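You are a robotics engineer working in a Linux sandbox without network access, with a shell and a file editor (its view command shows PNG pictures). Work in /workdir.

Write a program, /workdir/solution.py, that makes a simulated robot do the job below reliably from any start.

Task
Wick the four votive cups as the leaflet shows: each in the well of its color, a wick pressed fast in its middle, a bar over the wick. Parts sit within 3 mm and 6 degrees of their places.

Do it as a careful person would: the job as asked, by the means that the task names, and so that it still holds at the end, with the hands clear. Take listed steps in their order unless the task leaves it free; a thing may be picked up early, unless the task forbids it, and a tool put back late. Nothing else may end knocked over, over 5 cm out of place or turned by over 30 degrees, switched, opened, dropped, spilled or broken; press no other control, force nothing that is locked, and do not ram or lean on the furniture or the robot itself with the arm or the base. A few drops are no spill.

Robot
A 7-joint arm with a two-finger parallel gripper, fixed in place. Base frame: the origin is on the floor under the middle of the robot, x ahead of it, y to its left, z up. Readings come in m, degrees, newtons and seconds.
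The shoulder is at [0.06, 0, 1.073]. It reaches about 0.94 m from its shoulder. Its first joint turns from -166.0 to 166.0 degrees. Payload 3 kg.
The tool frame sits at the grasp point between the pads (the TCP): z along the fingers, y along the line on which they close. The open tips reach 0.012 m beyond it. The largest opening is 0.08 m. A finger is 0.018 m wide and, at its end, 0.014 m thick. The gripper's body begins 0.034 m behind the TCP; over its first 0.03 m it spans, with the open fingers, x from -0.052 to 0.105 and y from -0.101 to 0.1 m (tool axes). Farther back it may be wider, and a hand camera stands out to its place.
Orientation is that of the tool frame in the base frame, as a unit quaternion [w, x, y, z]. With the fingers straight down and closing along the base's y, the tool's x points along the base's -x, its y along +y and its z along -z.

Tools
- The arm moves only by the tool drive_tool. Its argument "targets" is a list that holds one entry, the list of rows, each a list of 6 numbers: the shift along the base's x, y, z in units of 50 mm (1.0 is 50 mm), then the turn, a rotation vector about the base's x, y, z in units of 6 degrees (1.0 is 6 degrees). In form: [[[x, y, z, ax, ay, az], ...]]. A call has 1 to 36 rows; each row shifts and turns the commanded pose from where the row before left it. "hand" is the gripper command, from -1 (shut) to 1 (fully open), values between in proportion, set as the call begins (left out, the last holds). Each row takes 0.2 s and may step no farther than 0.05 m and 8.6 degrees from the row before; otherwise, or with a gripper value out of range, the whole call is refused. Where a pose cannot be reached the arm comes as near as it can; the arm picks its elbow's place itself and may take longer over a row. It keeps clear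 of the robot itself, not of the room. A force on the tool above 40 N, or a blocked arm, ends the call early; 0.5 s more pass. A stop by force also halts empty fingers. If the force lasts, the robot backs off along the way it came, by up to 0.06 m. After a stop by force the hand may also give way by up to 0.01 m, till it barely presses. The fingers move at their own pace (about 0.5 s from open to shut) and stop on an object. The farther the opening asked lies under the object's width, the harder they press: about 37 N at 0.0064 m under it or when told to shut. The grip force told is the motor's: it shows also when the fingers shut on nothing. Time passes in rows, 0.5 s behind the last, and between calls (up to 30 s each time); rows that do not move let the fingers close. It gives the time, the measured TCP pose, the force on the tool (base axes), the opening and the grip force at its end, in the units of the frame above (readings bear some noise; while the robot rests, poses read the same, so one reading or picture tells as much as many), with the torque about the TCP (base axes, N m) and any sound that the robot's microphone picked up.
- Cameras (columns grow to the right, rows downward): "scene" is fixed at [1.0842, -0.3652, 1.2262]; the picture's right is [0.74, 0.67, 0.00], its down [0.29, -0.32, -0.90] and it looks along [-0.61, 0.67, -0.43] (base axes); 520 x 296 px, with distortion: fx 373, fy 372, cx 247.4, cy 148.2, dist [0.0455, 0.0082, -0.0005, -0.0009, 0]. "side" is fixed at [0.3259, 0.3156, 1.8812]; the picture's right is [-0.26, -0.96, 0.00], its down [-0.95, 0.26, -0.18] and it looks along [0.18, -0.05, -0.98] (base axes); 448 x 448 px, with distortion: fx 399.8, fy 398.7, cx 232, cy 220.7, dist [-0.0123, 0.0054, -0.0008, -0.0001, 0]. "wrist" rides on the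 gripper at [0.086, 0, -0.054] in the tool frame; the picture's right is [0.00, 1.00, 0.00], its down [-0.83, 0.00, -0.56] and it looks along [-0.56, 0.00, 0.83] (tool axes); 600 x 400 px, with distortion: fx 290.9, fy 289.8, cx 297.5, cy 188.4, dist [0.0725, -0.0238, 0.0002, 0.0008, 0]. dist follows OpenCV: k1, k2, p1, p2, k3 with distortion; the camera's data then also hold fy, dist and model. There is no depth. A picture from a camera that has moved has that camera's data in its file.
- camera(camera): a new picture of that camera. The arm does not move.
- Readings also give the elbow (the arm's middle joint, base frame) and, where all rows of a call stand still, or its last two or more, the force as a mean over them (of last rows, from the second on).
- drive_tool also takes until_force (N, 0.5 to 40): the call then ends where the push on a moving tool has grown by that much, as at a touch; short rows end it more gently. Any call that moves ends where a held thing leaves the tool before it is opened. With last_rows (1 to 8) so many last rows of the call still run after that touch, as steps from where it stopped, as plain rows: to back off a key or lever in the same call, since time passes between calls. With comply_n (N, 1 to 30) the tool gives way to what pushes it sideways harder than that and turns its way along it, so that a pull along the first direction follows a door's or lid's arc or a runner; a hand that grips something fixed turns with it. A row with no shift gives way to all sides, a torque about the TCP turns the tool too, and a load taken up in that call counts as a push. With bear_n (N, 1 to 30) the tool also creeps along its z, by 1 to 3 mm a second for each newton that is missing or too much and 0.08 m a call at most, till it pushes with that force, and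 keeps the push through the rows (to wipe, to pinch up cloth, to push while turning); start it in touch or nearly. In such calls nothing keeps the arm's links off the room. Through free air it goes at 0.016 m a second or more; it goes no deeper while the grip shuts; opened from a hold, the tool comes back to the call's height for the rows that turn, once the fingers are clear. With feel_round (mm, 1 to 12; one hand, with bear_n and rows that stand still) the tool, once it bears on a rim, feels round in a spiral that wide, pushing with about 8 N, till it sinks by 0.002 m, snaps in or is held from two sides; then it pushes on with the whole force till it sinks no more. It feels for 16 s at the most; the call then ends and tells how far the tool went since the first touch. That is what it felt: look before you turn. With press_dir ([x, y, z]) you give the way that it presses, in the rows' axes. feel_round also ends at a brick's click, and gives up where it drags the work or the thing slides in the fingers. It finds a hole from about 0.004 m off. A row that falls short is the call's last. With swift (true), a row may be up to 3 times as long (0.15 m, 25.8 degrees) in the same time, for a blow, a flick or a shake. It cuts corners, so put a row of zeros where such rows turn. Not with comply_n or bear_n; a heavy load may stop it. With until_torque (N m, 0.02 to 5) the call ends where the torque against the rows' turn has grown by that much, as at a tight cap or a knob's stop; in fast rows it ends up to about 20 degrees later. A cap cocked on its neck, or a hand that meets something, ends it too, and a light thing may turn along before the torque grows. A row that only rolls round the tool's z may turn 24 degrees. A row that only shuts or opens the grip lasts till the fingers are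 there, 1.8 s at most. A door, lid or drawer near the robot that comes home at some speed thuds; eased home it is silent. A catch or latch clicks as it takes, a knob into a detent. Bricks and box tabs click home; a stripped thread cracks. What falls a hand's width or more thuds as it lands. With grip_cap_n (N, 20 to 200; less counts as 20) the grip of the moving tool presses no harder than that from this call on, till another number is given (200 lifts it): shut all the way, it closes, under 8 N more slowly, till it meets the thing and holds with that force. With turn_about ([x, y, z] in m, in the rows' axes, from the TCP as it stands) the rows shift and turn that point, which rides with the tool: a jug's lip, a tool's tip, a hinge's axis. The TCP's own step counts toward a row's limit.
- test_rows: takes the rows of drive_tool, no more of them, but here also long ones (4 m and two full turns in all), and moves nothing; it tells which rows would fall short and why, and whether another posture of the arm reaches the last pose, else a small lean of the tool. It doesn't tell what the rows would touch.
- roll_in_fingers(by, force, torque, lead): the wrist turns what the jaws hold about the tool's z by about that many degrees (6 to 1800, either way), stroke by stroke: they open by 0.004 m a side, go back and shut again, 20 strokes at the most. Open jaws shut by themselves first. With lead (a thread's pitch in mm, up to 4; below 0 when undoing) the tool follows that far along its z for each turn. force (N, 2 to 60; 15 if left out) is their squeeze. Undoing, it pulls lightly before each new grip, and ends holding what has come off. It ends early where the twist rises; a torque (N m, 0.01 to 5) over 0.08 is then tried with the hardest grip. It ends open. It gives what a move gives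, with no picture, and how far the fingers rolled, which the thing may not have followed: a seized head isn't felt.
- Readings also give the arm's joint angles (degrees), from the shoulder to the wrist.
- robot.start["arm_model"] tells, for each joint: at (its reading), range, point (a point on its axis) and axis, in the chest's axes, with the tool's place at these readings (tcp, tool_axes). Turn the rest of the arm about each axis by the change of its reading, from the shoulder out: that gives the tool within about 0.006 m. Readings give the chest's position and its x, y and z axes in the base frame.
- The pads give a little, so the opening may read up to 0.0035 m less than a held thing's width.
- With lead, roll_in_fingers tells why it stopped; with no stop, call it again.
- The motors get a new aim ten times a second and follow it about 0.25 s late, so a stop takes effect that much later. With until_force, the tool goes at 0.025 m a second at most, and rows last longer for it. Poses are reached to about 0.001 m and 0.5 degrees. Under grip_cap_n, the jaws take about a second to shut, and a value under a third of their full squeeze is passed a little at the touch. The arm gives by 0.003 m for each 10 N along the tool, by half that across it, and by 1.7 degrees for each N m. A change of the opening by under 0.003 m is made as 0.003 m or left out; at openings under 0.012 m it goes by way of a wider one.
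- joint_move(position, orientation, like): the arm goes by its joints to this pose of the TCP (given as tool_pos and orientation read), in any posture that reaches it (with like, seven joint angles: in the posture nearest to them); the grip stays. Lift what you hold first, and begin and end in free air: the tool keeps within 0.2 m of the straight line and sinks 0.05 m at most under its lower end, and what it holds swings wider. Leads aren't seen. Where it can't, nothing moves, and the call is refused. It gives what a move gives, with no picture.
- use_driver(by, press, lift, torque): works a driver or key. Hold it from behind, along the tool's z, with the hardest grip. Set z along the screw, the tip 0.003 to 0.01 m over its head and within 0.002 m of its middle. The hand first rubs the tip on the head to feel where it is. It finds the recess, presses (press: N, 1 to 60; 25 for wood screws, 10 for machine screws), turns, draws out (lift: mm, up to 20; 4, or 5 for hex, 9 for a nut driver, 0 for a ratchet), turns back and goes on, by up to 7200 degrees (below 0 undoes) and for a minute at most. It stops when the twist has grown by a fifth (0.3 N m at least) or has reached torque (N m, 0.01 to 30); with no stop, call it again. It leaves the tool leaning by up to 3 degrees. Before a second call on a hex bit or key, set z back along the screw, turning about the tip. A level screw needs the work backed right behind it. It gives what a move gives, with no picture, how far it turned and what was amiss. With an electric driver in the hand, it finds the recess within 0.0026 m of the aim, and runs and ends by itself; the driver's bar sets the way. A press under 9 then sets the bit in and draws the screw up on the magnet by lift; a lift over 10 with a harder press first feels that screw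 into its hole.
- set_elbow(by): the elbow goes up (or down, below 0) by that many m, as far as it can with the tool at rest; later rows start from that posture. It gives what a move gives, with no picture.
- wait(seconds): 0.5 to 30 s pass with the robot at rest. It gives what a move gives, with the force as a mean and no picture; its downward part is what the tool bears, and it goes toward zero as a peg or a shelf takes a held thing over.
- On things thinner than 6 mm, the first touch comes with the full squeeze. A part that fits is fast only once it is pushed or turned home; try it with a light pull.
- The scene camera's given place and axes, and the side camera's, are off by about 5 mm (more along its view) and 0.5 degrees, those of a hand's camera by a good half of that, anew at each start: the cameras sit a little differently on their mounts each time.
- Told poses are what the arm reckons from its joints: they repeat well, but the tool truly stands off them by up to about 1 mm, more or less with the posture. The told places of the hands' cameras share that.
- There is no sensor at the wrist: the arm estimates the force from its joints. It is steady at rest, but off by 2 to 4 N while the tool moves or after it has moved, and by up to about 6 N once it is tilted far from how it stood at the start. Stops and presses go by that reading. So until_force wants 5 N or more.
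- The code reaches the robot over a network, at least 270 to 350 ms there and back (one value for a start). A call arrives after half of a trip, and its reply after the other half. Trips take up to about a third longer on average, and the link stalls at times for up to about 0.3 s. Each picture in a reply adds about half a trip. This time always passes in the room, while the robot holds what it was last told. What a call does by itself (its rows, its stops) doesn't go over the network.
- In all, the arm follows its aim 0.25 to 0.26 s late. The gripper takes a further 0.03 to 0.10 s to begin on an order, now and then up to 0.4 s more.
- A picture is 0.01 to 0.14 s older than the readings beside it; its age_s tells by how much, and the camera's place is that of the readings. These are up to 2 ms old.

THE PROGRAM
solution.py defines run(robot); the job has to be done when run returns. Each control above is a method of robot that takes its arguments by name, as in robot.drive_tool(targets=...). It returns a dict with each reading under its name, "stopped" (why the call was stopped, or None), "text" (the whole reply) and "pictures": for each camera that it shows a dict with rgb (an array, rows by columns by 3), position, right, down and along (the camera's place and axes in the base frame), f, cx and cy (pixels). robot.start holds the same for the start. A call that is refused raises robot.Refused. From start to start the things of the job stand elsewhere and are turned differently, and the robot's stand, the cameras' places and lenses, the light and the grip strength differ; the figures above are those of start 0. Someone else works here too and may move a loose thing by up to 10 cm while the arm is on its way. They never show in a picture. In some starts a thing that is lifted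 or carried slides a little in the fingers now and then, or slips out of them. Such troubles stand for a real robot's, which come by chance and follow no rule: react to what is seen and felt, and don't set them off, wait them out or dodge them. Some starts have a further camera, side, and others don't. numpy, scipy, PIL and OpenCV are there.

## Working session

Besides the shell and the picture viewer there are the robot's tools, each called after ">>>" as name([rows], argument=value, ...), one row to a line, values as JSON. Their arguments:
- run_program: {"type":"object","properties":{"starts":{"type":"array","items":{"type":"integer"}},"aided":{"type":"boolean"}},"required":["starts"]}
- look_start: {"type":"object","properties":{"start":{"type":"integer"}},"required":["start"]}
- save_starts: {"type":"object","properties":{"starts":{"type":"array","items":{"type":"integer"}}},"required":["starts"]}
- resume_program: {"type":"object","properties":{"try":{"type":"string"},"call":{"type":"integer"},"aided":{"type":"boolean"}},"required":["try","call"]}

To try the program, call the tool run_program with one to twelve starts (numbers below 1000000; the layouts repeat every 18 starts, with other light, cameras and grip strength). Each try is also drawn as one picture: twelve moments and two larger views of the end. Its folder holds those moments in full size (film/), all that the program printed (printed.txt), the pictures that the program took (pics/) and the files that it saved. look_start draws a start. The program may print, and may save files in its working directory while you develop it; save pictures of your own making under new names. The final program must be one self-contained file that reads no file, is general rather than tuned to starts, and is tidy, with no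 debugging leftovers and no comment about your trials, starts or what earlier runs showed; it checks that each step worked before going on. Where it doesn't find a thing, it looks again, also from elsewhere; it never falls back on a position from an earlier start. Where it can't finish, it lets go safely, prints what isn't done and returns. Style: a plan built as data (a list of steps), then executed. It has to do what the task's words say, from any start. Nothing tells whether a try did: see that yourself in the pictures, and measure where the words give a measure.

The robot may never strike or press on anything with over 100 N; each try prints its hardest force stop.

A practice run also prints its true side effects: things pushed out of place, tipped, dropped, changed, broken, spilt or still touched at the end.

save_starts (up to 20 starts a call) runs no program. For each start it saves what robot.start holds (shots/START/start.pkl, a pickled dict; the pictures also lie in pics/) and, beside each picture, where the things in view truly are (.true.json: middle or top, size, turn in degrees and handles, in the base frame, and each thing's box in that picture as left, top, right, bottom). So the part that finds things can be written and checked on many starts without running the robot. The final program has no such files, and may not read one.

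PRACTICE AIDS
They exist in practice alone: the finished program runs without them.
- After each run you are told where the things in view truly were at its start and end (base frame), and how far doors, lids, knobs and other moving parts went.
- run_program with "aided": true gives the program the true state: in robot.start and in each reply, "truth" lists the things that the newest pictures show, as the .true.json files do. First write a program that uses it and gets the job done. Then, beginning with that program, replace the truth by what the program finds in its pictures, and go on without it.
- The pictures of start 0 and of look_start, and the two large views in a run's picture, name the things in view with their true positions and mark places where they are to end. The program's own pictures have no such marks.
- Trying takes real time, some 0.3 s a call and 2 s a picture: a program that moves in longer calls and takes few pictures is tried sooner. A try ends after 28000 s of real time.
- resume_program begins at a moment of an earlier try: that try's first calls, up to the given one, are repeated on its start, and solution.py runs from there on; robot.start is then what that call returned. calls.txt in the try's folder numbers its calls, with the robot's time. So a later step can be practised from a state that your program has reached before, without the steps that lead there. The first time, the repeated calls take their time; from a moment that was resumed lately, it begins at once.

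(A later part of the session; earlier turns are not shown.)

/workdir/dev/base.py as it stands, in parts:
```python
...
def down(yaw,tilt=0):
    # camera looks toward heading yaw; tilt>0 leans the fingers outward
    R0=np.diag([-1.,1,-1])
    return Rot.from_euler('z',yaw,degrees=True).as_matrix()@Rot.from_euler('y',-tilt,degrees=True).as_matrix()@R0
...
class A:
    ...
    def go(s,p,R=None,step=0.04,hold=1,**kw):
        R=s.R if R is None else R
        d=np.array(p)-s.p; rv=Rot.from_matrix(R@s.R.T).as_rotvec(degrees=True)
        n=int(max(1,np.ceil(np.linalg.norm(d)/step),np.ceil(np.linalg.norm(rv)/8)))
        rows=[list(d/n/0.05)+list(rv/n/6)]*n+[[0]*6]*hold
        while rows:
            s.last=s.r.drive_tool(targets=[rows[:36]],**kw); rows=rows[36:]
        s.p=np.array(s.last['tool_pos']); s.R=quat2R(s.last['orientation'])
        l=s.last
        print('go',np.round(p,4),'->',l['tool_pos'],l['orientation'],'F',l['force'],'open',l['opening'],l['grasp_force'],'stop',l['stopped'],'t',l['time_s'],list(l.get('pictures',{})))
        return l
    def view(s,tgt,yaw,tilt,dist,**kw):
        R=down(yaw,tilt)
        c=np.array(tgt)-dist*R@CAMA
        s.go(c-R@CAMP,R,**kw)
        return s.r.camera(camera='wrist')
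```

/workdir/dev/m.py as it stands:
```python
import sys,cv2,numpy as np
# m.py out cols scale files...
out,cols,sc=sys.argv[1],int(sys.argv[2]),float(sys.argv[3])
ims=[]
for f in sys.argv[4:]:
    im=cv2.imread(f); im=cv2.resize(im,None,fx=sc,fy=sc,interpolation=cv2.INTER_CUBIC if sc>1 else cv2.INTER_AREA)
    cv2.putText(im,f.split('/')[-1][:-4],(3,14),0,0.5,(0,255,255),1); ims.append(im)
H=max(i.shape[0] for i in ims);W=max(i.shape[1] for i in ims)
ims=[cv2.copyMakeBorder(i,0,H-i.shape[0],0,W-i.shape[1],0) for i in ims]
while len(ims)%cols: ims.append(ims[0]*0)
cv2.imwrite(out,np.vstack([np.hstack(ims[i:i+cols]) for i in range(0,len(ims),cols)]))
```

View /workdir/dev/a.png

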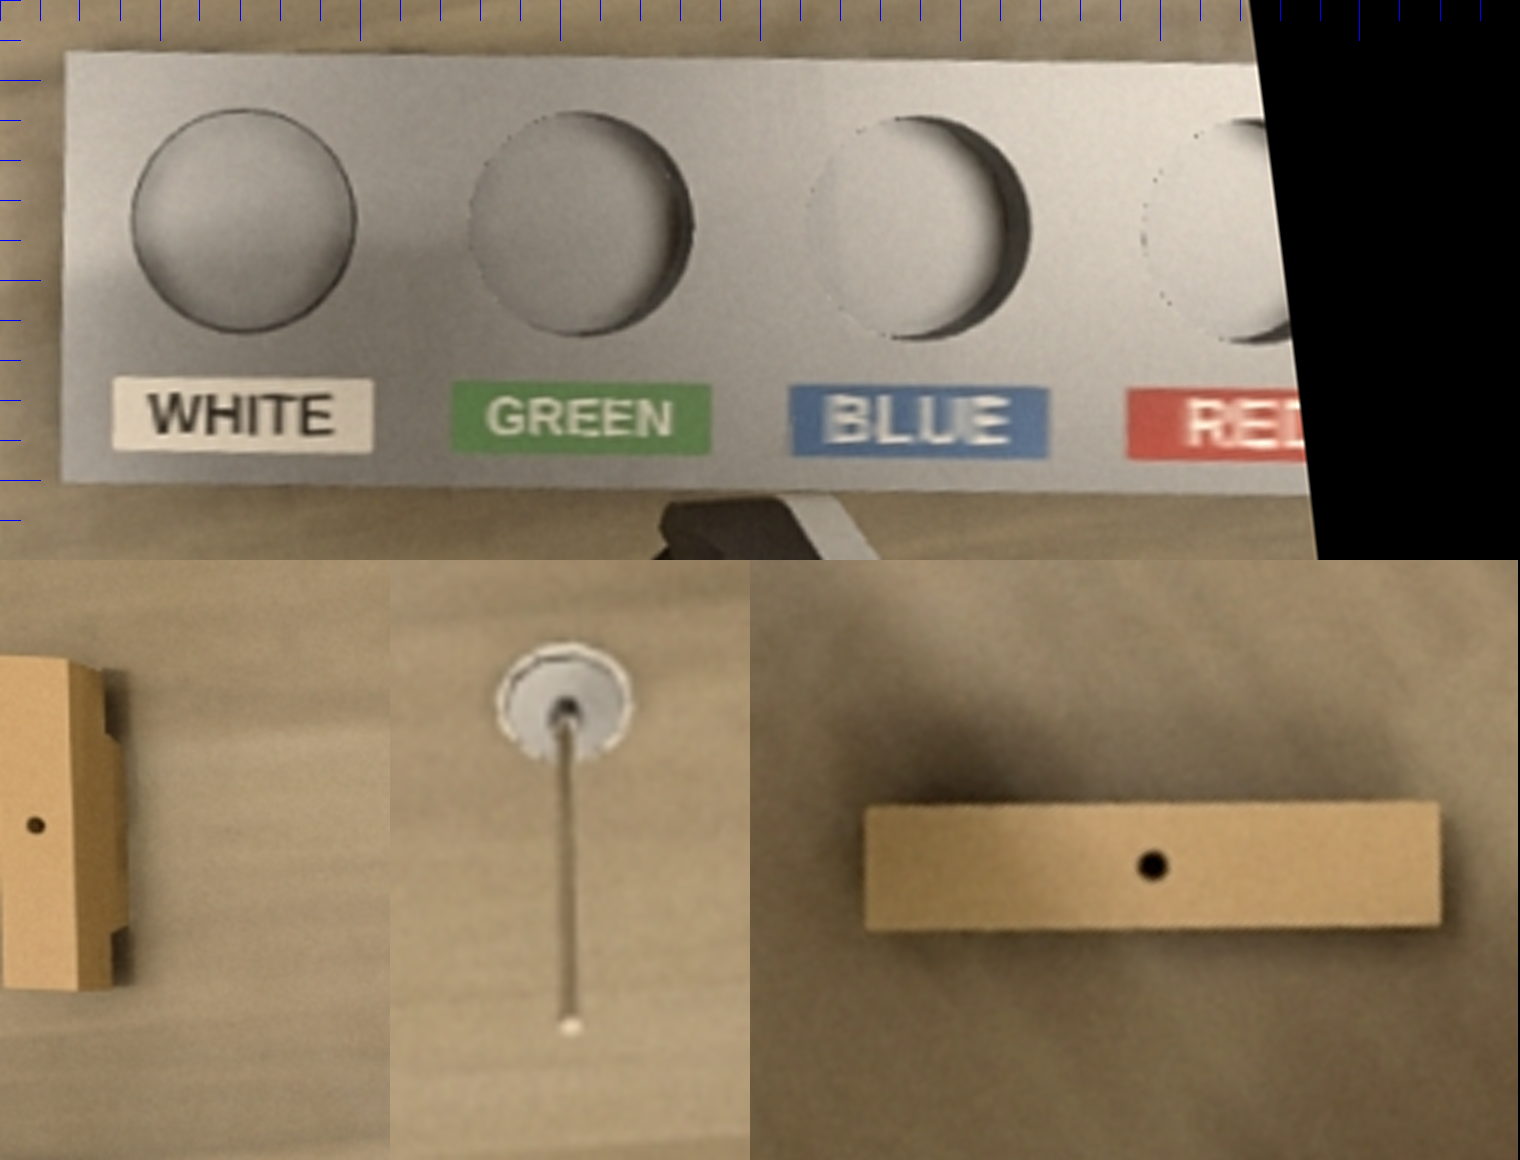

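```bash
cd /workdir; cat dev/base.py > solution.py; cat >> solution.py <<'E'
def T(l,name,near=None):
    ts=[t for t in l['truth'] if name in t['name']]
    if near is not None: ts.sort(key=lambda t:np.linalg.norm(np.array(t['centre'][:2])-near[:2]))
    return ts[0] if ts else None
def run(robot):
    a=A(robot); S=robot.start
    def show(name):
        l=robot.camera(camera='wrist'); print('   truth',T(l,name,a.p)); return l
    pl=T(S,'plate'); y=np.radians(pl['yaw']); u=np.array([np.cos(y),np.sin(y),0]); v=np.array([-u[1],u[0],0])
    well=np.array(pl['centre'])-0.043*u+0.0125*v
    R=down(34)
    c=np.array(T(S,'green')['centre'])
    a.go([c[0],c[1],0.86],R); show('green')
    a.go([c[0],c[1],0.777],R,step=0.02); show('green')
    a.go(a.p,hand=-1,grip_cap_n=20,hold=5); print(a.last['text']); show('green')
    a.go([c[0],c[1],0.86],R,step=0.02); show('green')
    a.go([well[0],well[1],0.86],R); show('green')
    a.go([well[0],well[1],0.803],R,step=0.02); show('green')
    a.go([well[0],well[1],0.78],R,step=0.002,until_force=6); print(a.last['text']);show('green')
    l=robot.drive_tool(targets=[[[0]*6]*3],bear_n=10,feel_round=4); print(l['text']); a.p=np.array(l['tool_pos']); show('green')
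    a.go(a.p,hand=0.8,hold=4); show('green')
    a.go([well[0],well[1],0.92],R,step=0.02); l=show('green')
    cup=np.array(T(l,'green')['centre'])
    w=np.array([0.569,0.375,0])
    a.go([w[0],w[1],0.92],R,hand=-0.25); show('wick')
    a.go([w[0],w[1],0.84],R); show('wick')
    a.go([w[0],w[1],0.807],R,step=0.02); show('wick')
    a.go(a.p,hand=-1,grip_cap_n=200,hold=5); print(a.last['text']); show('wick')
    a.go([w[0],w[1],0.9],R,step=0.02); show('wick')
    a.go([cup[0]+0.001,cup[1],0.9],R); show('wick')
    a.go([cup[0]+0.001,cup[1],0.83],R,step=0.02); show('wick')
    a.go([cup[0]+0.001,cup[1],0.81],R,step=0.002,until_force=6); print(a.last['text']); show('wick')
    for i in range(6):
        a.go(a.p+[0,0,-0.001],R,hold=3); print(a.last['text'][:80])
    show('wick')
    l=robot.drive_tool(targets=[[[0]*6]*5],bear_n=25); print(l['text']); a.p=np.array(l['tool_pos']); show('wick')
    a.go(a.p+[0,0,0.008],R,step=0.001,until_force=6); print(a.last['text']); show('wick')
    a.go(a.p,hand=-0.25,hold=4); show('wick')
    a.go(a.p+[0,0,0.06],R,step=0.02); show('wick')
E
```

```text
(no output)
```

>>> run_program(starts=[3], aided=true)

```text
start 3: the program ran to its end; ended at 82 s after 51 calls; force stops 0; side effects: none; picture: runs/004_start3/film.png
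truly, at the start (base frame, m): pouring plate middle [0.444, 0.598, 0.75], turned 124.0 degrees; white votive cup middle [0.101, 0.637, 0.766], turned -91.0 degrees; votive wick middle [0.569, 0.375, 0.777], turned 154.0 degrees; centering bar middle [0.429, 0.342, 0.747], turned -171.0 degrees; green votive cup middle [0.254, 0.508, 0.766], turned -152.0 degrees; votive wick middle [0.694, 0.447, 0.777], turned -36.0 degrees; centering bar middle [0.666, 0.337, 0.747], turned -168.0 degrees; blue votive cup middle [0.228, 0.752, 0.766], turned -94.0 degrees; votive wick middle [0.741, 0.241, 0.777], turned -167.0 degrees; centering bar middle [0.66, 0.198, 0.747], turned -142.0 degrees; red votive cup middle [0.356, 0.409, 0.766], turned -79.0 degrees; votive wick middle [0.815, 0.212, 0.777], turned -158.0 degrees; centering bar middle [0.793, 0.305, 0.747], turned 82.0 degrees; leaflet middle [0.609, 0.74, 0.873], turned -43.0 degrees
truly, at the end (base frame, m): pouring plate middle [0.444, 0.598, 0.75], turned 124.0 degrees; white votive cup middle [0.101, 0.637, 0.766], turned -91.0 degrees; votive wick middle [0.457, 0.554, 0.796], turned 154.0 degrees; centering bar middle [0.429, 0.342, 0.747], turned -171.0 degrees; green votive cup middle [0.457, 0.555, 0.778], turned -150.0 degrees; votive wick middle [0.694, 0.447, 0.777], turned -36.0 degrees; centering bar middle [0.666, 0.337, 0.747], turned -168.0 degrees; blue votive cup middle [0.228, 0.752, 0.766], turned -94.0 degrees; votive wick middle [0.741, 0.241, 0.777], turned -167.0 degrees; centering bar middle [0.66, 0.198, 0.747], turned -142.0 degrees; red votive cup middle [0.356, 0.409, 0.766], turned -79.0 degrees; votive wick middle [0.815, 0.212, 0.777], turned -158.0 degrees; centering bar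 middle [0.793, 0.305, 0.747], turned 82.0 degrees; leaflet middle [0.609, 0.74, 0.873], turned -43.0 degrees
] F [-1.8, -0.9, 10.6] open 0.002 40.6 stop None t 72.7 []
time_s: 72.7
tool_pos: [0.4587, 0.5547, 0.8252]
orientation: [0.0, -0.29, 0.957,
   truth {'name': 'votive wick', 'centre': [0.459, 0.554, 0.795], 'size': [0.02, 0.02, 0.075], 'yaw': 154.0, 'tilt': 0, 'foot_top_z': [0.758, 0.833]}
time_s: 75.0
tool_pos: [0.4589, 0.5554, 0.8249]
orientation: [0.001, -0.29, 0.957, 0.002]
force: [-3.4, -4.7, 24.9]
mean force: [-3.36, -4.2, 23.01]
moment: [-0.17, 0.07, -0.05]
opening: 0.002
grasp_force: 41.1
joint angles: [48.2, 42.0, 7.0, 94.8, -6.7, 43.4, 24.5]
elbow: [0.2341, 0.21, 1.2528]
joints allow a turn about the tool's z of: [120.0, -260.0]
chest position: [-0.0005, -0.0004, 1.0729]
chest axes: [[1.0, 0.0, 0.0004], [0.0, 1.0, 0.0005], [-0.0004, -0.0005, 1.0]]
   truth {'name': 'votive wick', 'centre': [0.46, 0.555, 0.795], 'size': [0.02, 0.02, 0.075], 'yaw': 154.0, 'tilt': 1, 'foot_top_z': [0.758, 0.833]}
go [0.4589 0.5554 0.8329] -> [0.4583, 0.5543, 0.8249] [0.001, -0.292, 0.956, 0.001] F [1.0, -1.2, 2.7] open 0.002 41.7 stop stopped in row 2: the force on the tool changed by as much as was asked; the commanded pose now lies on the row's line, as far along as the tool got t 76.8 []
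time_s: 76.8
tool_pos: [0.4583, 0.5543, 0.8249]
orientation: [0.001, -0.292, 0.956, 0.001]
force: [1.0, -1.2, 2.7]
moment: [0.12, 0.13, 0.02]
opening: 0.002
grasp_force: 41.7
joint angles: [48.1, 41.7, 7.0, 95.3, -6.8, 43.3, 24.3]
elbow: [0.2341, 0.2092, 1.254]
joints allow a turn about the tool's z of: [120.0, -260.0]
chest position: [-0.0001, 0.0001, 1.0729]
chest axes: [[1.0, 0.0, 0.0], [0.0, 1.0, 0.0], [0.0, 0.0, 1.0]]
stopped in row 2: the force on the tool changed by as much as was asked; the commanded pose now lies on the row's line, as far along as the tool got
   truth {'name': 'votive wick', 'centre': [0.459, 0.554, 0.796], 'size': [0.02, 0.02, 0.075], 'yaw': 154.0, 'tilt': 1, 'foot_top_z': [0.758, 0.833]}
go [0.4583 0.5543 0.8249] -> [0.4583, 0.5544, 0.825] [0.001, -0.292, 0.956, 0.001] F [0.9, -1.2, 1.5] open 0.03 0.1 stop None t 79.3 []
   truth {'name': 'votive wick', 'centre': [0.457, 0.554, 0.796], 'size': [0.02, 0.02, 0.075], 'yaw': 154.0, 'tilt': 1, 'foot_top_z': [0.758, 0.833]}
go [0.4583 0.5544 0.885 ] -> [0.4582, 0.5539, 0.8846] [-0.003, -0.292, 0.956, -0.002] F [-1.4, 0.4, 0.1] open 0.03 0.0 stop None t 81.6 []
   truth {'name': 'votive wick', 'centre': [0.457, 0.554, 0.796], 'size': [0.02, 0.02, 0.075], 'yaw': 154.0, 'tilt': 1, 'foot_top_z': [0.758, 0.833]}
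```

```bash
cd /workdir; d=$(ls -d runs/* | tail -1); echo $d; grep -v -e '^chest' -e '^elbow' -e '^joint' -e '^orient' $d/printed.txt | sed -e "s/'size': [^]]*], //"
```

```text
runs/004_start3
go [0.254 0.508 0.86 ] -> [0.2542, 0.5078, 0.8597] [-0.001, -0.292, 0.956, 0.0] F [0.5, -0.1, -0.4] open 0.08 0.2 stop None t 2.1 []
   truth {'name': 'green votive cup', 'centre': [0.254, 0.508, 0.766], 'yaw': -152.0, 'tilt': 0, 'foot_top_z': [0.74, 0.792]}
go [0.254 0.508 0.777] -> [0.2542, 0.5075, 0.7771] [-0.002, -0.291, 0.957, 0.0] F [-0.7, 0.2, 0.9] open 0.08 0.1 stop None t 4.7 []
   truth {'name': 'green votive cup', 'centre': [0.254, 0.508, 0.766], 'yaw': -152.0, 'tilt': 0, 'foot_top_z': [0.74, 0.792]}
go [0.2542 0.5075 0.7771] -> [0.2541, 0.5077, 0.7774] [0.002, -0.291, 0.957, 0.0] F [-0.4, 0.2, 0.6] open 0.0558 21.5 stop None t 8.2 []
time_s: 8.2
tool_pos: [0.2541, 0.5077, 0.7774]
force: [-0.4, 0.2, 0.6]
mean force: [-0.29, 0.24, 0.72]
moment: [-0.02, 0.0, 0.16]
opening: 0.0558
grasp_force: 21.5
   truth {'name': 'green votive cup', 'centre': [0.254, 0.507, 0.766], 'yaw': -153.0, 'tilt': 0, 'foot_top_z': [0.74, 0.792]}
go [0.254 0.508 0.86 ] -> [0.2537, 0.5078, 0.8597] [-0.001, -0.296, 0.955, 0.001] F [-2.3, -1.0, -1.2] open 0.0558 21.0 stop None t 10.8 []
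   truth {'name': 'green votive cup', 'centre': [0.254, 0.507, 0.848], 'yaw': -152.0, 'tilt': 0, 'foot_top_z': [0.822, 0.874]}
go [0.4577 0.5554 0.86  ] -> [0.4587, 0.5551, 0.8593] [-0.001, -0.291, 0.957, 0.0] F [-1.4, -0.9, -0.1] open 0.0558 20.3 stop None t 13.5 []
   truth {'name': 'green votive cup', 'centre': [0.458, 0.554, 0.848], 'yaw': -152.0, 'tilt': 0, 'foot_top_z': [0.822, 0.874]}
go [0.4577 0.5554 0.803 ] -> [0.4578, 0.556, 0.803] [-0.001, -0.292, 0.956, 0.001] F [-1.2, 1.2, -0.3] open 0.0558 20.0 stop None t 15.7 []
   truth {'name': 'green votive cup', 'centre': [0.458, 0.555, 0.792], 'yaw': -152.0, 'tilt': 0, 'foot_top_z': [0.765, 0.818]}
go [0.4577 0.5554 0.78  ] -> [0.4579, 0.556, 0.7894] [0.003, -0.292, 0.957, -0.001] F [-0.2, -1.1, 0.1] open 0.0558 20.3 stop stopped in row 10: the force on the tool changed by as much as was asked; the commanded pose now lies on the row's line, as far along as the tool got t 19.1 []
time_s: 19.1
tool_pos: [0.4579, 0.556, 0.7894]
force: [-0.2, -1.1, 0.1]
moment: [0.17, 0.01, 0.08]
opening: 0.0558
grasp_force: 20.3
stopped in row 10: the force on the tool changed by as much as was asked; the commanded pose now lies on the row's line, as far along as the tool got
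   truth {'name': 'green votive cup', 'centre': [0.458, 0.555, 0.778], 'yaw': -153.0, 'tilt': 0, 'foot_top_z': [0.752, 0.804]}
time_s: 37.0
tool_pos: [0.4566, 0.5552, 0.7889]
force: [1.5, 2.9, 5.0]
mean force: [-1.23, -0.2, 6.63]
moment: [0.24, 0.19, 0.22]
opening: 0.0554
grasp_force: 19.8
the tool went since the first touch: [-0.0009, -0.0006, -0.0005]
   truth {'name': 'green votive cup', 'centre': [0.457, 0.554, 0.778], 'yaw': -150.0, 'tilt': 0, 'foot_top_z': [0.752, 0.804]}
go [0.4566 0.5552 0.7889] -> [0.4567, 0.5552, 0.7889] [0.001, -0.321, 0.947, -0.001] F [-0.1, 0.4, -0.8] open 0.0725 0.1 stop None t 39.8 []
   truth {'name': 'green votive cup', 'centre': [0.457, 0.554, 0.778], 'yaw': -150.0, 'tilt': 0, 'foot_top_z': [0.752, 0.804]}
go [0.4577 0.5554 0.92  ] -> [0.4564, 0.5534, 0.9159] [0.0, -0.296, 0.955, -0.003] F [-0.4, 0.1, -0.6] open 0.0725 0.0 stop None t 42.7 []
   truth {'name': 'green votive cup', 'centre': [0.457, 0.554, 0.778], 'yaw': -150.0, 'tilt': 0, 'foot_top_z': [0.752, 0.804]}
go [0.569 0.375 0.92 ] -> [0.5699, 0.3752, 0.92] [0.0, -0.291, 0.957, -0.004] F [-1.3, 0.0, -1.2] open 0.0324 0.0 stop None t 45.4 []
   truth {'name': 'votive wick', 'centre': [0.569, 0.375, 0.777], 'yaw': 154.0, 'tilt': 0, 'foot_top_z': [0.74, 0.815]}
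go [0.569 0.375 0.84 ] -> [0.5689, 0.375, 0.8394] [0.0, -0.291, 0.957, 0.001] F [-1.0, 0.5, 0.0] open 0.0296 0.1 stop None t 47.5 []
   truth {'name': 'votive wick', 'centre': [0.569, 0.375, 0.777], 'yaw': 154.0, 'tilt': 0, 'foot_top_z': [0.74, 0.815]}
go [0.569 0.375 0.807] -> [0.5685, 0.3751, 0.807] [0.0, -0.295, 0.956, 0.001] F [-0.1, -0.5, 0.3] open 0.0296 0.1 stop None t 49.5 []
   truth {'name': 'votive wick', 'centre': [0.569, 0.375, 0.777], 'yaw': 154.0, 'tilt': 0, 'foot_top_z': [0.74, 0.815]}
go [0.5685 0.3751 0.807 ] -> [0.5685, 0.3751, 0.8074] [0.0, -0.295, 0.956, 0.0] F [-1.4, -1.8, 0.2] open 0.002 41.4 stop None t 52.2 []
time_s: 52.2
tool_pos: [0.5685, 0.3751, 0.8074]
force: [-1.4, -1.8, 0.2]
mean force: [-1.15, -1.42, 0.09]
moment: [0.06, -0.25, 0.07]
opening: 0.002
grasp_force: 41.4
   truth {'name': 'votive wick', 'centre': [0.57, 0.374, 0.778], 'yaw': 154.0, 'tilt': 0, 'foot_top_z': [0.74, 0.815]}
go [0.569 0.375 0.9  ] -> [0.5695, 0.3748, 0.9002] [0.0, -0.291, 0.957, 0.001] F [-1.0, -0.6, 0.5] open 0.002 41.2 stop None t 54.8 []
   truth {'name': 'votive wick', 'centre': [0.57, 0.374, 0.87], 'yaw': 154.0, 'tilt': 0, 'foot_top_z': [0.833, 0.908]}
go [0.458 0.554 0.9  ] -> [0.4568, 0.5545, 0.8997] [0.001, -0.293, 0.956, 0.0] F [-0.6, 0.5, 0.6] open 0.002 40.9 stop None t 57.5 []
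   truth {'name': 'votive wick', 'centre': [0.458, 0.554, 0.87], 'yaw': 154.0, 'tilt': 0, 'foot_top_z': [0.832, 0.907]}
go [0.458 0.554 0.83 ] -> [0.4586, 0.5535, 0.8304] [0.001, -0.293, 0.956, 0.0] F [-0.5, -0.4, 1.3] open 0.002 41.2 stop None t 59.8 []
   truth {'name': 'votive wick', 'centre': [0.46, 0.553, 0.8], 'yaw': 154.0, 'tilt': 0, 'foot_top_z': [0.763, 0.838]}
go [0.458 0.554 0.81 ] -> [0.4585, 0.5543, 0.8256] [0.001, -0.293, 0.956, 0.0] F [-0.8, -0.1, 1.2] open 0.002 40.9 stop stopped in row 6: the force on the tool changed by as much as was asked; the commanded pose now lies on the row's line, as far along as the tool got t 62.4 []
time_s: 62.4
tool_pos: [0.4585, 0.5543, 0.8256]
force: [-0.8, -0.1, 1.2]
moment: [0.02, -0.14, 0.05]
opening: 0.002
grasp_force: 40.9
stopped in row 6: the force on the tool changed by as much as was asked; the commanded pose now lies on the row's line, as far along as the tool got
   truth {'name': 'votive wick', 'centre': [0.459, 0.554, 0.796], 'yaw': 154.0, 'tilt': 0, 'foot_top_z': [0.759, 0.834]}
go [0.4585 0.5543 0.8246] -> [0.4583, 0.5539, 0.8252] [-0.002, -0.291, 0.957, 0.001] F [-0.7, 0.6, 0.6] open 0.002 40.4 stop None t 64.5 []
time_s: 64.5
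tool_pos: [0.4583, 0.5539, 0.8252]
go [0.4583 0.5539 0.8242] -> [0.4582, 0.5539, 0.8251] [-0.001, -0.291, 0.957, 0.001] F [-1.6, 0.2, 3.2] open 0.002 41.2 stop None t 66.1 []
time_s: 66.1
tool_pos: [0.4582, 0.5539, 0.8251]
go [0.4582 0.5539 0.8241] -> [0.4581, 0.5541, 0.8251] [0.001, -0.294, 0.956, -0.001] F [-2.0, -0.7, 5.4] open 0.002 40.6 stop None t 67.8 []
time_s: 67.8
tool_pos: [0.4581, 0.5541, 0.8251]
go [0.4581 0.5541 0.8241] -> [0.4582, 0.5543, 0.8252] [0.001, -0.294, 0.956, -0.001] F [-2.1, -1.2, 7.0] open 0.002 40.9 stop None t 69.4 []
time_s: 69.4
tool_pos: [0.4582, 0.5543, 0.8252]
go [0.4582 0.5543 0.8242] -> [0.4586, 0.5547, 0.8252] [0.0, -0.29, 0.957, 0.001] F [-1.8, -1.9, 9.2] open 0.002 40.9 stop None t 71.1 []
time_s: 71.1
tool_pos: [0.4586, 0.5547, 0.8252]
go [0.4586 0.5547 0.8242] -> [0.4587, 0.5547, 0.8252] [0.0, -0.29, 0.957, 0.002] F [-1.8, -0.9, 10.6] open 0.002 40.6 stop None t 72.7 []
time_s: 72.7
tool_pos: [0.4587, 0.5547, 0.8252]
   truth {'name': 'votive wick', 'centre': [0.459, 0.554, 0.795], 'yaw': 154.0, 'tilt': 0, 'foot_top_z': [0.758, 0.833]}
time_s: 75.0
tool_pos: [0.4589, 0.5554, 0.8249]
force: [-3.4, -4.7, 24.9]
mean force: [-3.36, -4.2, 23.01]
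moment: [-0.17, 0.07, -0.05]
opening: 0.002
grasp_force: 41.1
   truth {'name': 'votive wick', 'centre': [0.46, 0.555, 0.795], 'yaw': 154.0, 'tilt': 1, 'foot_top_z': [0.758, 0.833]}
go [0.4589 0.5554 0.8329] -> [0.4583, 0.5543, 0.8249] [0.001, -0.292, 0.956, 0.001] F [1.0, -1.2, 2.7] open 0.002 41.7 stop stopped in row 2: the force on the tool changed by as much as was asked; the commanded pose now lies on the row's line, as far along as the tool got t 76.8 []
time_s: 76.8
tool_pos: [0.4583, 0.5543, 0.8249]
force: [1.0, -1.2, 2.7]
moment: [0.12, 0.13, 0.02]
opening: 0.002
grasp_force: 41.7
stopped in row 2: the force on the tool changed by as much as was asked; the commanded pose now lies on the row's line, as far along as the tool got
   truth {'name': 'votive wick', 'centre': [0.459, 0.554, 0.796], 'yaw': 154.0, 'tilt': 1, 'foot_top_z': [0.758, 0.833]}
go [0.4583 0.5543 0.8249] -> [0.4583, 0.5544, 0.825] [0.001, -0.292, 0.956, 0.001] F [0.9, -1.2, 1.5] open 0.03 0.1 stop None t 79.3 []
   truth {'name': 'votive wick', 'centre': [0.457, 0.554, 0.796], 'yaw': 154.0, 'tilt': 1, 'foot_top_z': [0.758, 0.833]}
go [0.4583 0.5544 0.885 ] -> [0.4582, 0.5539, 0.8846] [-0.003, -0.292, 0.956, -0.002] F [-1.4, 0.4, 0.1] open 0.03 0.0 stop None t 81.6 []
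   truth {'name': 'votive wick', 'centre': [0.457, 0.554, 0.796], 'yaw': 154.0, 'tilt': 1, 'foot_top_z': [0.758, 0.833]}
```

```bash
cd /workdir; f=(runs/004_start3/pics/*wrist.png); echo ${#f[@]}; python3 dev/m.py dev/b.png 3 1 ${f[1]} ${f[2]} ${f[4]} ${f[6]} ${f[9]} ${f[10]} ${f[12]} ${f[13]} ${f[15]} ${f[16]} ${f[17]} ${f[23]}
```

```text
24
```

View /workdir/dev/b.png

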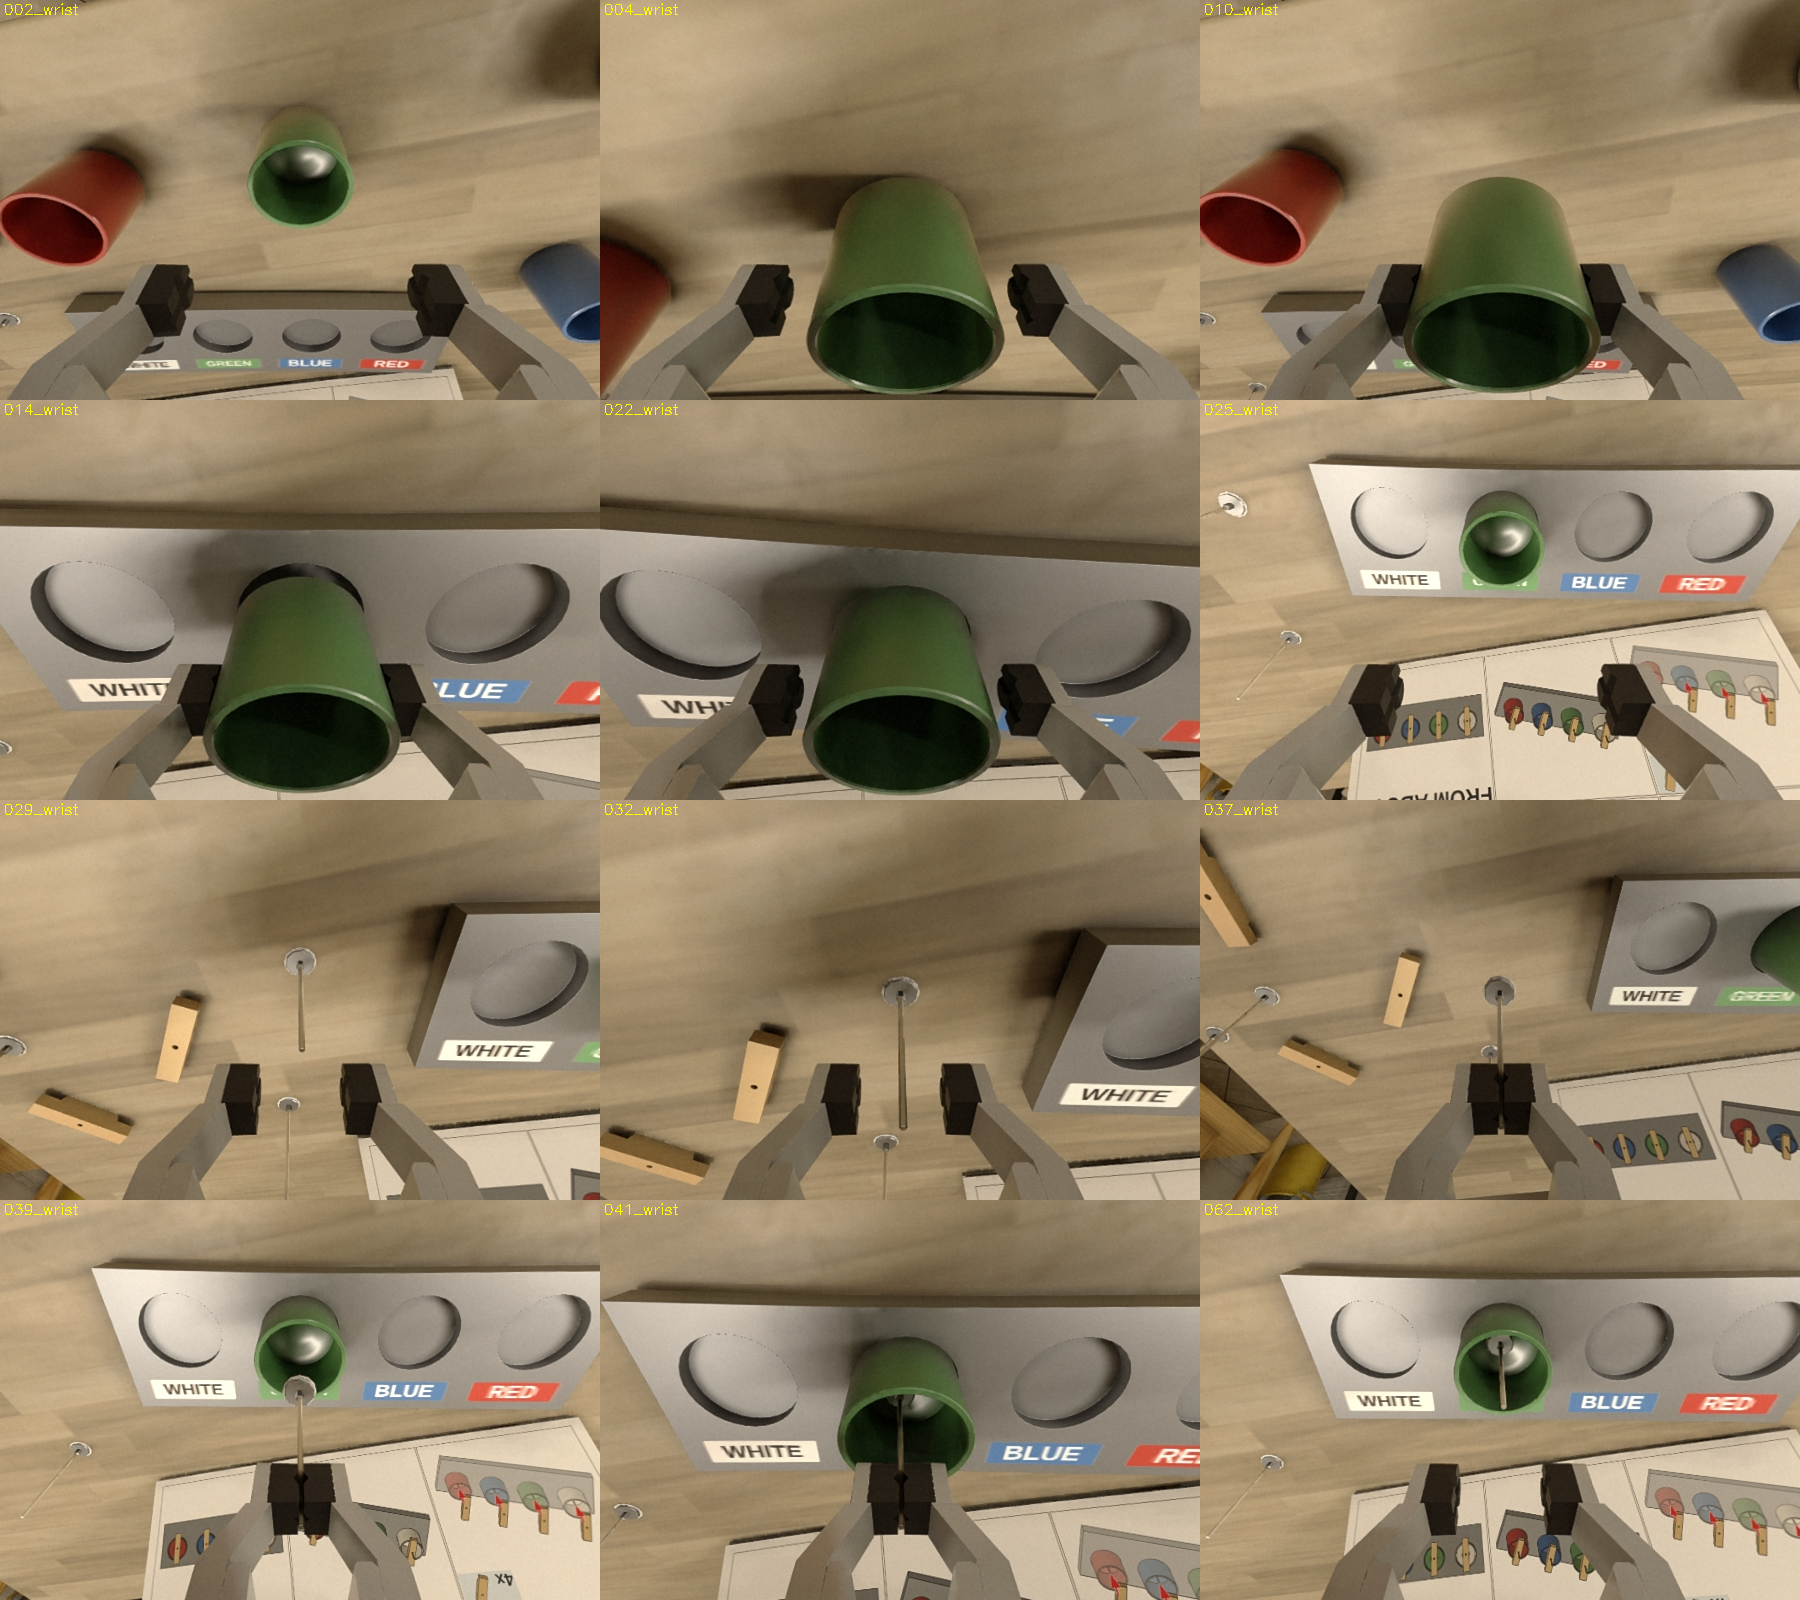

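```bash
cd /workdir; cat >> dev/base.py <<'E'
def T(l,name,near=None):
    ts=[t for t in l['truth'] if name in t['name']]
    if near is not None: ts.sort(key=lambda t:np.linalg.norm(np.array(t['centre'][:2])-near[:2]))
    return ts[0] if ts else None
def show(a,*names):
    l=a.r.camera(camera='wrist')
    for n in names:
        t=T(l,n,a.p); print('   truth',n,t and (t['centre'],t['yaw'],t['tilt'],t['foot_top_z']))
    return l
def snd(a):
    for x in a.last['text'].split('\n'):
        if not any(x.startswith(k) for k in ('time_s','tool_pos','orient','force','moment','opening','grasp','joint','elbow','chest')): print('      >',x)
E
cat dev/base.py > solution.py; cat >> solution.py <<'E'
def run(robot):
    a=A(robot); R=down(34)
    w=np.array([0.457,0.554,0])
    a.go(w+[0,0,0.825],R,step=0.02)
    a.go(a.p,hand=-1,hold=4); show(a,'wick','green')
    a.go(a.p+[0,0,0.005],R,step=0.001,hold=3); snd(a); show(a,'wick','green')
    a.go(a.p-[0,0,0.005],R,step=0.001,hold=3); snd(a); show(a,'wick','green')
    a.go(a.p,hand=-0.25,hold=4)
    a.go(w+[0,0,0.9],R)
    b=np.array([0.666,0.337,0]); Rb=down(12)
    for i in range(4): a.go(b+[0,0,0.86],Rb,hand=0)
    show(a,'bar')
    for i in range(3): a.go(b+[0,0,0.756],Rb,step=0.03)
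    show(a,'bar')
    a.go(a.p,hand=-1,hold=4); show(a,'bar')
    a.go(b+[0,0,0.88],Rb,step=0.03); show(a,'bar')
    a.go(w+[0,0,0.88],R); show(a,'bar','wick')
    for i in range(3): a.go(w+[0,0,0.855],R,step=0.01)
    show(a,'bar','wick')
    a.go(w+[0,0,0.81],R,step=0.002,until_force=6); snd(a); show(a,'bar','wick','green')
E
tail -3 runs/004_start3/calls.txt
```

```text
49 79.6 s camera
50 81.6 s drive_tool
51 82.0 s camera
```

>>> resume_program(try="004_start3", call=51, aided=true)

```text
start 3: the program ran to its end; ended at 127 s after 30 calls; force stops 0; side effects: vt bar2 is still touched; picture: runs/005_start3/film.png
truly, at the start (base frame, m): pouring plate middle [0.444, 0.598, 0.75], turned 124.0 degrees; white votive cup middle [0.101, 0.637, 0.766], turned -91.0 degrees; votive wick middle [0.569, 0.375, 0.777], turned 154.0 degrees; centering bar middle [0.429, 0.342, 0.747], turned -171.0 degrees; green votive cup middle [0.254, 0.508, 0.766], turned -152.0 degrees; votive wick middle [0.694, 0.447, 0.777], turned -36.0 degrees; centering bar middle [0.666, 0.337, 0.747], turned -168.0 degrees; blue votive cup middle [0.228, 0.752, 0.766], turned -94.0 degrees; votive wick middle [0.741, 0.241, 0.777], turned -167.0 degrees; centering bar middle [0.66, 0.198, 0.747], turned -142.0 degrees; red votive cup middle [0.356, 0.409, 0.766], turned -79.0 degrees; votive wick middle [0.815, 0.212, 0.777], turned -158.0 degrees; centering bar middle [0.793, 0.305, 0.747], turned 82.0 degrees; leaflet middle [0.609, 0.74, 0.873], turned -43.0 degrees
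truly, at the end (base frame, m): pouring plate middle [0.444, 0.598, 0.75], turned 124.0 degrees; white votive cup middle [0.101, 0.637, 0.766], turned -91.0 degrees; votive wick middle [0.458, 0.554, 0.795], turned 154.0 degrees; centering bar middle [0.429, 0.342, 0.747], turned -171.0 degrees; green votive cup middle [0.457, 0.554, 0.778], turned -150.0 degrees; votive wick middle [0.694, 0.447, 0.777], turned -36.0 degrees; centering bar middle [0.458, 0.553, 0.806], turned -146.0 degrees; blue votive cup middle [0.228, 0.752, 0.766], turned -94.0 degrees; votive wick middle [0.741, 0.241, 0.777], turned -167.0 degrees; centering bar middle [0.66, 0.198, 0.747], turned -142.0 degrees; red votive cup middle [0.356, 0.409, 0.766], turned -79.0 degrees; votive wick middle [0.815, 0.212, 0.777], turned -158.0 degrees; centering bar middle [0.793, 0.305, 0.747], turned 82.0 degrees; leaflet middle [0.609, 0.74, 0.873], turned -43.0 degrees
6661, 0.3373, 0.8604] [0.0, -0.103, 0.995, -0.003] F [-1.3, 0.5, -0.4] open 0.0402 0.0 stop None t 102.5 []
   truth bar ([0.666, 0.337, 0.747], -168.0, 0, [0.74, 0.754])
go [0.666 0.337 0.756] -> [0.6655, 0.3367, 0.7554] [0.002, -0.106, 0.994, 0.001] F [-0.8, -1.0, 0.1] open 0.0402 0.0 stop None t 104.8 []
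go [0.666 0.337 0.756] -> [0.6666, 0.3372, 0.7559] [0.0, -0.104, 0.995, 0.001] F [-1.5, 0.1, -0.3] open 0.0402 0.0 stop None t 106.0 []
go [0.666 0.337 0.756] -> [0.6655, 0.3372, 0.756] [0.0, -0.104, 0.995, 0.001] F [-1.3, -0.8, 0.1] open 0.0402 0.1 stop None t 107.3 []
   truth bar ([0.666, 0.337, 0.747], -168.0, 0, [0.74, 0.754])
go [0.6655 0.3372 0.756 ] -> [0.6656, 0.3371, 0.7559] [0.0, -0.104, 0.995, 0.001] F [-1.5, -0.7, 0.1] open 0.0156 41.3 stop None t 110.0 []
   truth bar ([0.666, 0.336, 0.747], -168.0, 0, [0.74, 0.754])
go [0.666 0.337 0.88 ] -> [0.6662, 0.3367, 0.8801] [0.0, -0.104, 0.995, 0.001] F [-0.6, 1.2, -0.1] open 0.0156 40.7 stop None t 112.5 []
   truth bar ([0.667, 0.336, 0.871], -168.0, 0, [0.864, 0.878])
go [0.457 0.554 0.88 ] -> [0.4578, 0.5548, 0.8802] [-0.003, -0.292, 0.956, -0.001] F [-1.1, -0.9, -0.7] open 0.0156 41.3 stop None t 115.7 []
   truth bar ([0.459, 0.554, 0.871], -146.0, 0, [0.864, 0.878])
   truth wick ([0.458, 0.554, 0.796], 154.0, 0, [0.758, 0.833])
go [0.457 0.554 0.855] -> [0.4566, 0.554, 0.8549] [0.002, -0.292, 0.956, -0.002] F [-1.1, -0.3, -0.1] open 0.0156 41.3 stop None t 117.9 []
go [0.457 0.554 0.855] -> [0.4566, 0.554, 0.855] [0.001, -0.292, 0.956, -0.002] F [-1.2, -0.3, -0.1] open 0.0156 40.5 stop None t 119.2 []
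go [0.457 0.554 0.855] -> [0.4578, 0.5539, 0.855] [-0.001, -0.292, 0.956, 0.004] F [-1.6, -0.4, -0.4] open 0.0156 41.2 stop None t 120.3 []
   truth bar ([0.459, 0.553, 0.846], -146.0, 0, [0.839, 0.853])
   truth wick ([0.458, 0.554, 0.796], 154.0, 0, [0.758, 0.833])
go [0.457 0.554 0.81 ] -> [0.457, 0.5537, 0.8153] [0.001, -0.292, 0.956, -0.002] F [-1.2, -1.1, 0.9] open 0.0156 41.1 stop stopped in row 22: the force on the tool changed by as much as was asked; the commanded pose now lies on the row's line, as far along as the tool got t 126.0 []
      > stopped in row 22: the force on the tool changed by as much as was asked; the commanded pose now lies on the row's line, as far along as the tool got
   truth bar ([0.458, 0.553, 0.806], -146.0, 0, [0.799, 0.813])
   truth wick ([0.458, 0.554, 0.795], 154.0, 0, [0.758, 0.833])
   truth green ([0.457, 0.554, 0.778], -150.0, 0, [0.752, 0.804])
```

```bash
cd /workdir; d=$(ls -d runs/* | tail -1); echo $d; cat $d/printed.txt
```

```text
runs/005_start3
go [0.457 0.554 0.825] -> [0.4575, 0.5542, 0.8244] [0.001, -0.292, 0.956, 0.001] F [-0.3, -0.5, 0.0] open 0.03 0.1 stop None t 83.8 []
go [0.4575 0.5542 0.8244] -> [0.4575, 0.5541, 0.8248] [0.001, -0.292, 0.956, 0.001] F [-0.5, 0.1, 0.4] open 0.002 40.5 stop None t 85.8 []
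   truth wick ([0.458, 0.553, 0.796], 154.0, 0, [0.758, 0.833])
   truth green ([0.457, 0.554, 0.778], -150.0, 0, [0.752, 0.804])
go [0.4575 0.5541 0.8298] -> [0.4572, 0.5542, 0.8296] [0.001, -0.292, 0.956, 0.001] F [-1.7, 0.5, -1.5] open 0.002 40.7 stop None t 88.9 []
      > mean force: [-1.77, 0.5, -1.37]
   truth wick ([0.458, 0.553, 0.8], 154.0, 0, [0.763, 0.838])
   truth green ([0.457, 0.554, 0.783], -150.0, 0, [0.756, 0.809])
go [0.4572 0.5542 0.8246] -> [0.4573, 0.5544, 0.8252] [0.0, -0.295, 0.956, -0.002] F [-0.3, 0.2, 0.3] open 0.002 41.1 stop None t 91.9 []
      > mean force: [-0.42, 0.06, 0.22]
   truth wick ([0.458, 0.554, 0.796], 154.0, 0, [0.758, 0.833])
   truth green ([0.457, 0.554, 0.778], -149.0, 0, [0.752, 0.804])
go [0.4573 0.5544 0.8252] -> [0.4573, 0.5544, 0.8251] [0.0, -0.295, 0.956, -0.002] F [-0.4, 0.0, 0.4] open 0.03 0.0 stop None t 94.5 []
go [0.457 0.554 0.9  ] -> [0.4565, 0.5532, 0.9002] [-0.001, -0.292, 0.956, 0.001] F [-1.8, 0.2, 0.4] open 0.03 0.1 stop None t 96.1 []
go [0.666 0.337 0.86 ] -> [0.6669, 0.3375, 0.8601] [-0.001, -0.106, 0.994, -0.003] F [-1.5, 0.2, 0.6] open 0.0402 0.1 stop None t 98.8 []
go [0.666 0.337 0.86 ] -> [0.6655, 0.3368, 0.8599] [0.0, -0.102, 0.995, 0.002] F [-1.4, 0.9, 0.4] open 0.0402 0.0 stop None t 100.1 []
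go [0.666 0.337 0.86 ] -> [0.6661, 0.337, 0.8602] [0.0, -0.106, 0.994, 0.002] F [-1.3, 0.2, -0.2] open 0.0402 0.2 stop None t 101.3 []
go [0.666 0.337 0.86 ] -> [0.6661, 0.3373, 0.8604] [0.0, -0.103, 0.995, -0.003] F [-1.3, 0.5, -0.4] open 0.0402 0.0 stop None t 102.5 []
   truth bar ([0.666, 0.337, 0.747], -168.0, 0, [0.74, 0.754])
go [0.666 0.337 0.756] -> [0.6655, 0.3367, 0.7554] [0.002, -0.106, 0.994, 0.001] F [-0.8, -1.0, 0.1] open 0.0402 0.0 stop None t 104.8 []
go [0.666 0.337 0.756] -> [0.6666, 0.3372, 0.7559] [0.0, -0.104, 0.995, 0.001] F [-1.5, 0.1, -0.3] open 0.0402 0.0 stop None t 106.0 []
go [0.666 0.337 0.756] -> [0.6655, 0.3372, 0.756] [0.0, -0.104, 0.995, 0.001] F [-1.3, -0.8, 0.1] open 0.0402 0.1 stop None t 107.3 []
   truth bar ([0.666, 0.337, 0.747], -168.0, 0, [0.74, 0.754])
go [0.6655 0.3372 0.756 ] -> [0.6656, 0.3371, 0.7559] [0.0, -0.104, 0.995, 0.001] F [-1.5, -0.7, 0.1] open 0.0156 41.3 stop None t 110.0 []
   truth bar ([0.666, 0.336, 0.747], -168.0, 0, [0.74, 0.754])
go [0.666 0.337 0.88 ] -> [0.6662, 0.3367, 0.8801] [0.0, -0.104, 0.995, 0.001] F [-0.6, 1.2, -0.1] open 0.0156 40.7 stop None t 112.5 []
   truth bar ([0.667, 0.336, 0.871], -168.0, 0, [0.864, 0.878])
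go [0.457 0.554 0.88 ] -> [0.4578, 0.5548, 0.8802] [-0.003, -0.292, 0.956, -0.001] F [-1.1, -0.9, -0.7] open 0.0156 41.3 stop None t 115.7 []
   truth bar ([0.459, 0.554, 0.871], -146.0, 0, [0.864, 0.878])
   truth wick ([0.458, 0.554, 0.796], 154.0, 0, [0.758, 0.833])
go [0.457 0.554 0.855] -> [0.4566, 0.554, 0.8549] [0.002, -0.292, 0.956, -0.002] F [-1.1, -0.3, -0.1] open 0.0156 41.3 stop None t 117.9 []
go [0.457 0.554 0.855] -> [0.4566, 0.554, 0.855] [0.001, -0.292, 0.956, -0.002] F [-1.2, -0.3, -0.1] open 0.0156 40.5 stop None t 119.2 []
go [0.457 0.554 0.855] -> [0.4578, 0.5539, 0.855] [-0.001, -0.292, 0.956, 0.004] F [-1.6, -0.4, -0.4] open 0.0156 41.2 stop None t 120.3 []
   truth bar ([0.459, 0.553, 0.846], -146.0, 0, [0.839, 0.853])
   truth wick ([0.458, 0.554, 0.796], 154.0, 0, [0.758, 0.833])
go [0.457 0.554 0.81 ] -> [0.457, 0.5537, 0.8153] [0.001, -0.292, 0.956, -0.002] F [-1.2, -1.1, 0.9] open 0.0156 41.1 stop stopped in row 22: the force on the tool changed by as much as was asked; the commanded pose now lies on the row's line, as far along as the tool got t 126.0 []
      > stopped in row 22: the force on the tool changed by as much as was asked; the commanded pose now lies on the row's line, as far along as the tool got
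   truth bar ([0.458, 0.553, 0.806], -146.0, 0, [0.799, 0.813])
   truth wick ([0.458, 0.554, 0.795], 154.0, 0, [0.758, 0.833])
   truth green ([0.457, 0.554, 0.778], -150.0, 0, [0.752, 0.804])
```

```bash
cd /workdir; cat runs/005_start3/calls.txt | tail -8; cat dev/base.py > solution.py; cat >> solution.py <<'E'
def run(robot):
    a=A(robot); R=down(34)
    w=np.array([0.457,0.5538,0]); ex=-R[:,0]; ey=R[:,1]
    for off in (0.001*ex,0.002*ex,0.003*ex,0.004*ex,-0.002*ex,-0.003*ex,0.002*ey,0.003*ey,-0.002*ey,-0.003*ey):
        a.go([a.p[0],a.p[1],0.85],R,step=0.01)
        a.go(w+off+[0,0,0.846],R,step=0.01)
        print('OFF',off@ex,off@ey)
        a.go(w+off+[0,0,0.81],R,step=0.002,until_force=6); show(a,'bar','wick','green')
    a.go([a.p[0],a.p[1],0.9],R,step=0.01)
    # lay the bar on its side at a free spot and look into its underside
    spot=np.array([0.45,0.44,0]); 
    a.go(spot+[0,0,0.9],down(0))
    Rs=Rot.from_euler('x',-70,degrees=True).as_matrix()@down(0)
    a.go(spot+[0,0,0.9],Rs); print(a.last['joint angles'])
    robot.camera(camera='scene')
    a.go(spot+[0,0,0.86],Rs)
    a.go(a.p,hand=1,hold=5); snd(a)
    a.go(spot+[0,0,0.95],down(0)); l=show(a,'bar'); t=T(l,'bar',a.p); c=np.array(t['centre'])
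    for yaw in (0,90,-90):
        a.view(c,yaw,10,0.16); a.go([a.p[0],a.p[1],0.9])
    a.view(c,0,-30,0.14)
E
sed -i "s/^        print('go'/        print('go'/" solution.py
```

```text
74 115.7 s drive_tool
75 116.0 s camera
76 117.9 s drive_tool
77 119.2 s drive_tool
78 120.3 s drive_tool
79 120.7 s camera
80 126.0 s drive_tool
81 126.3 s camera
```

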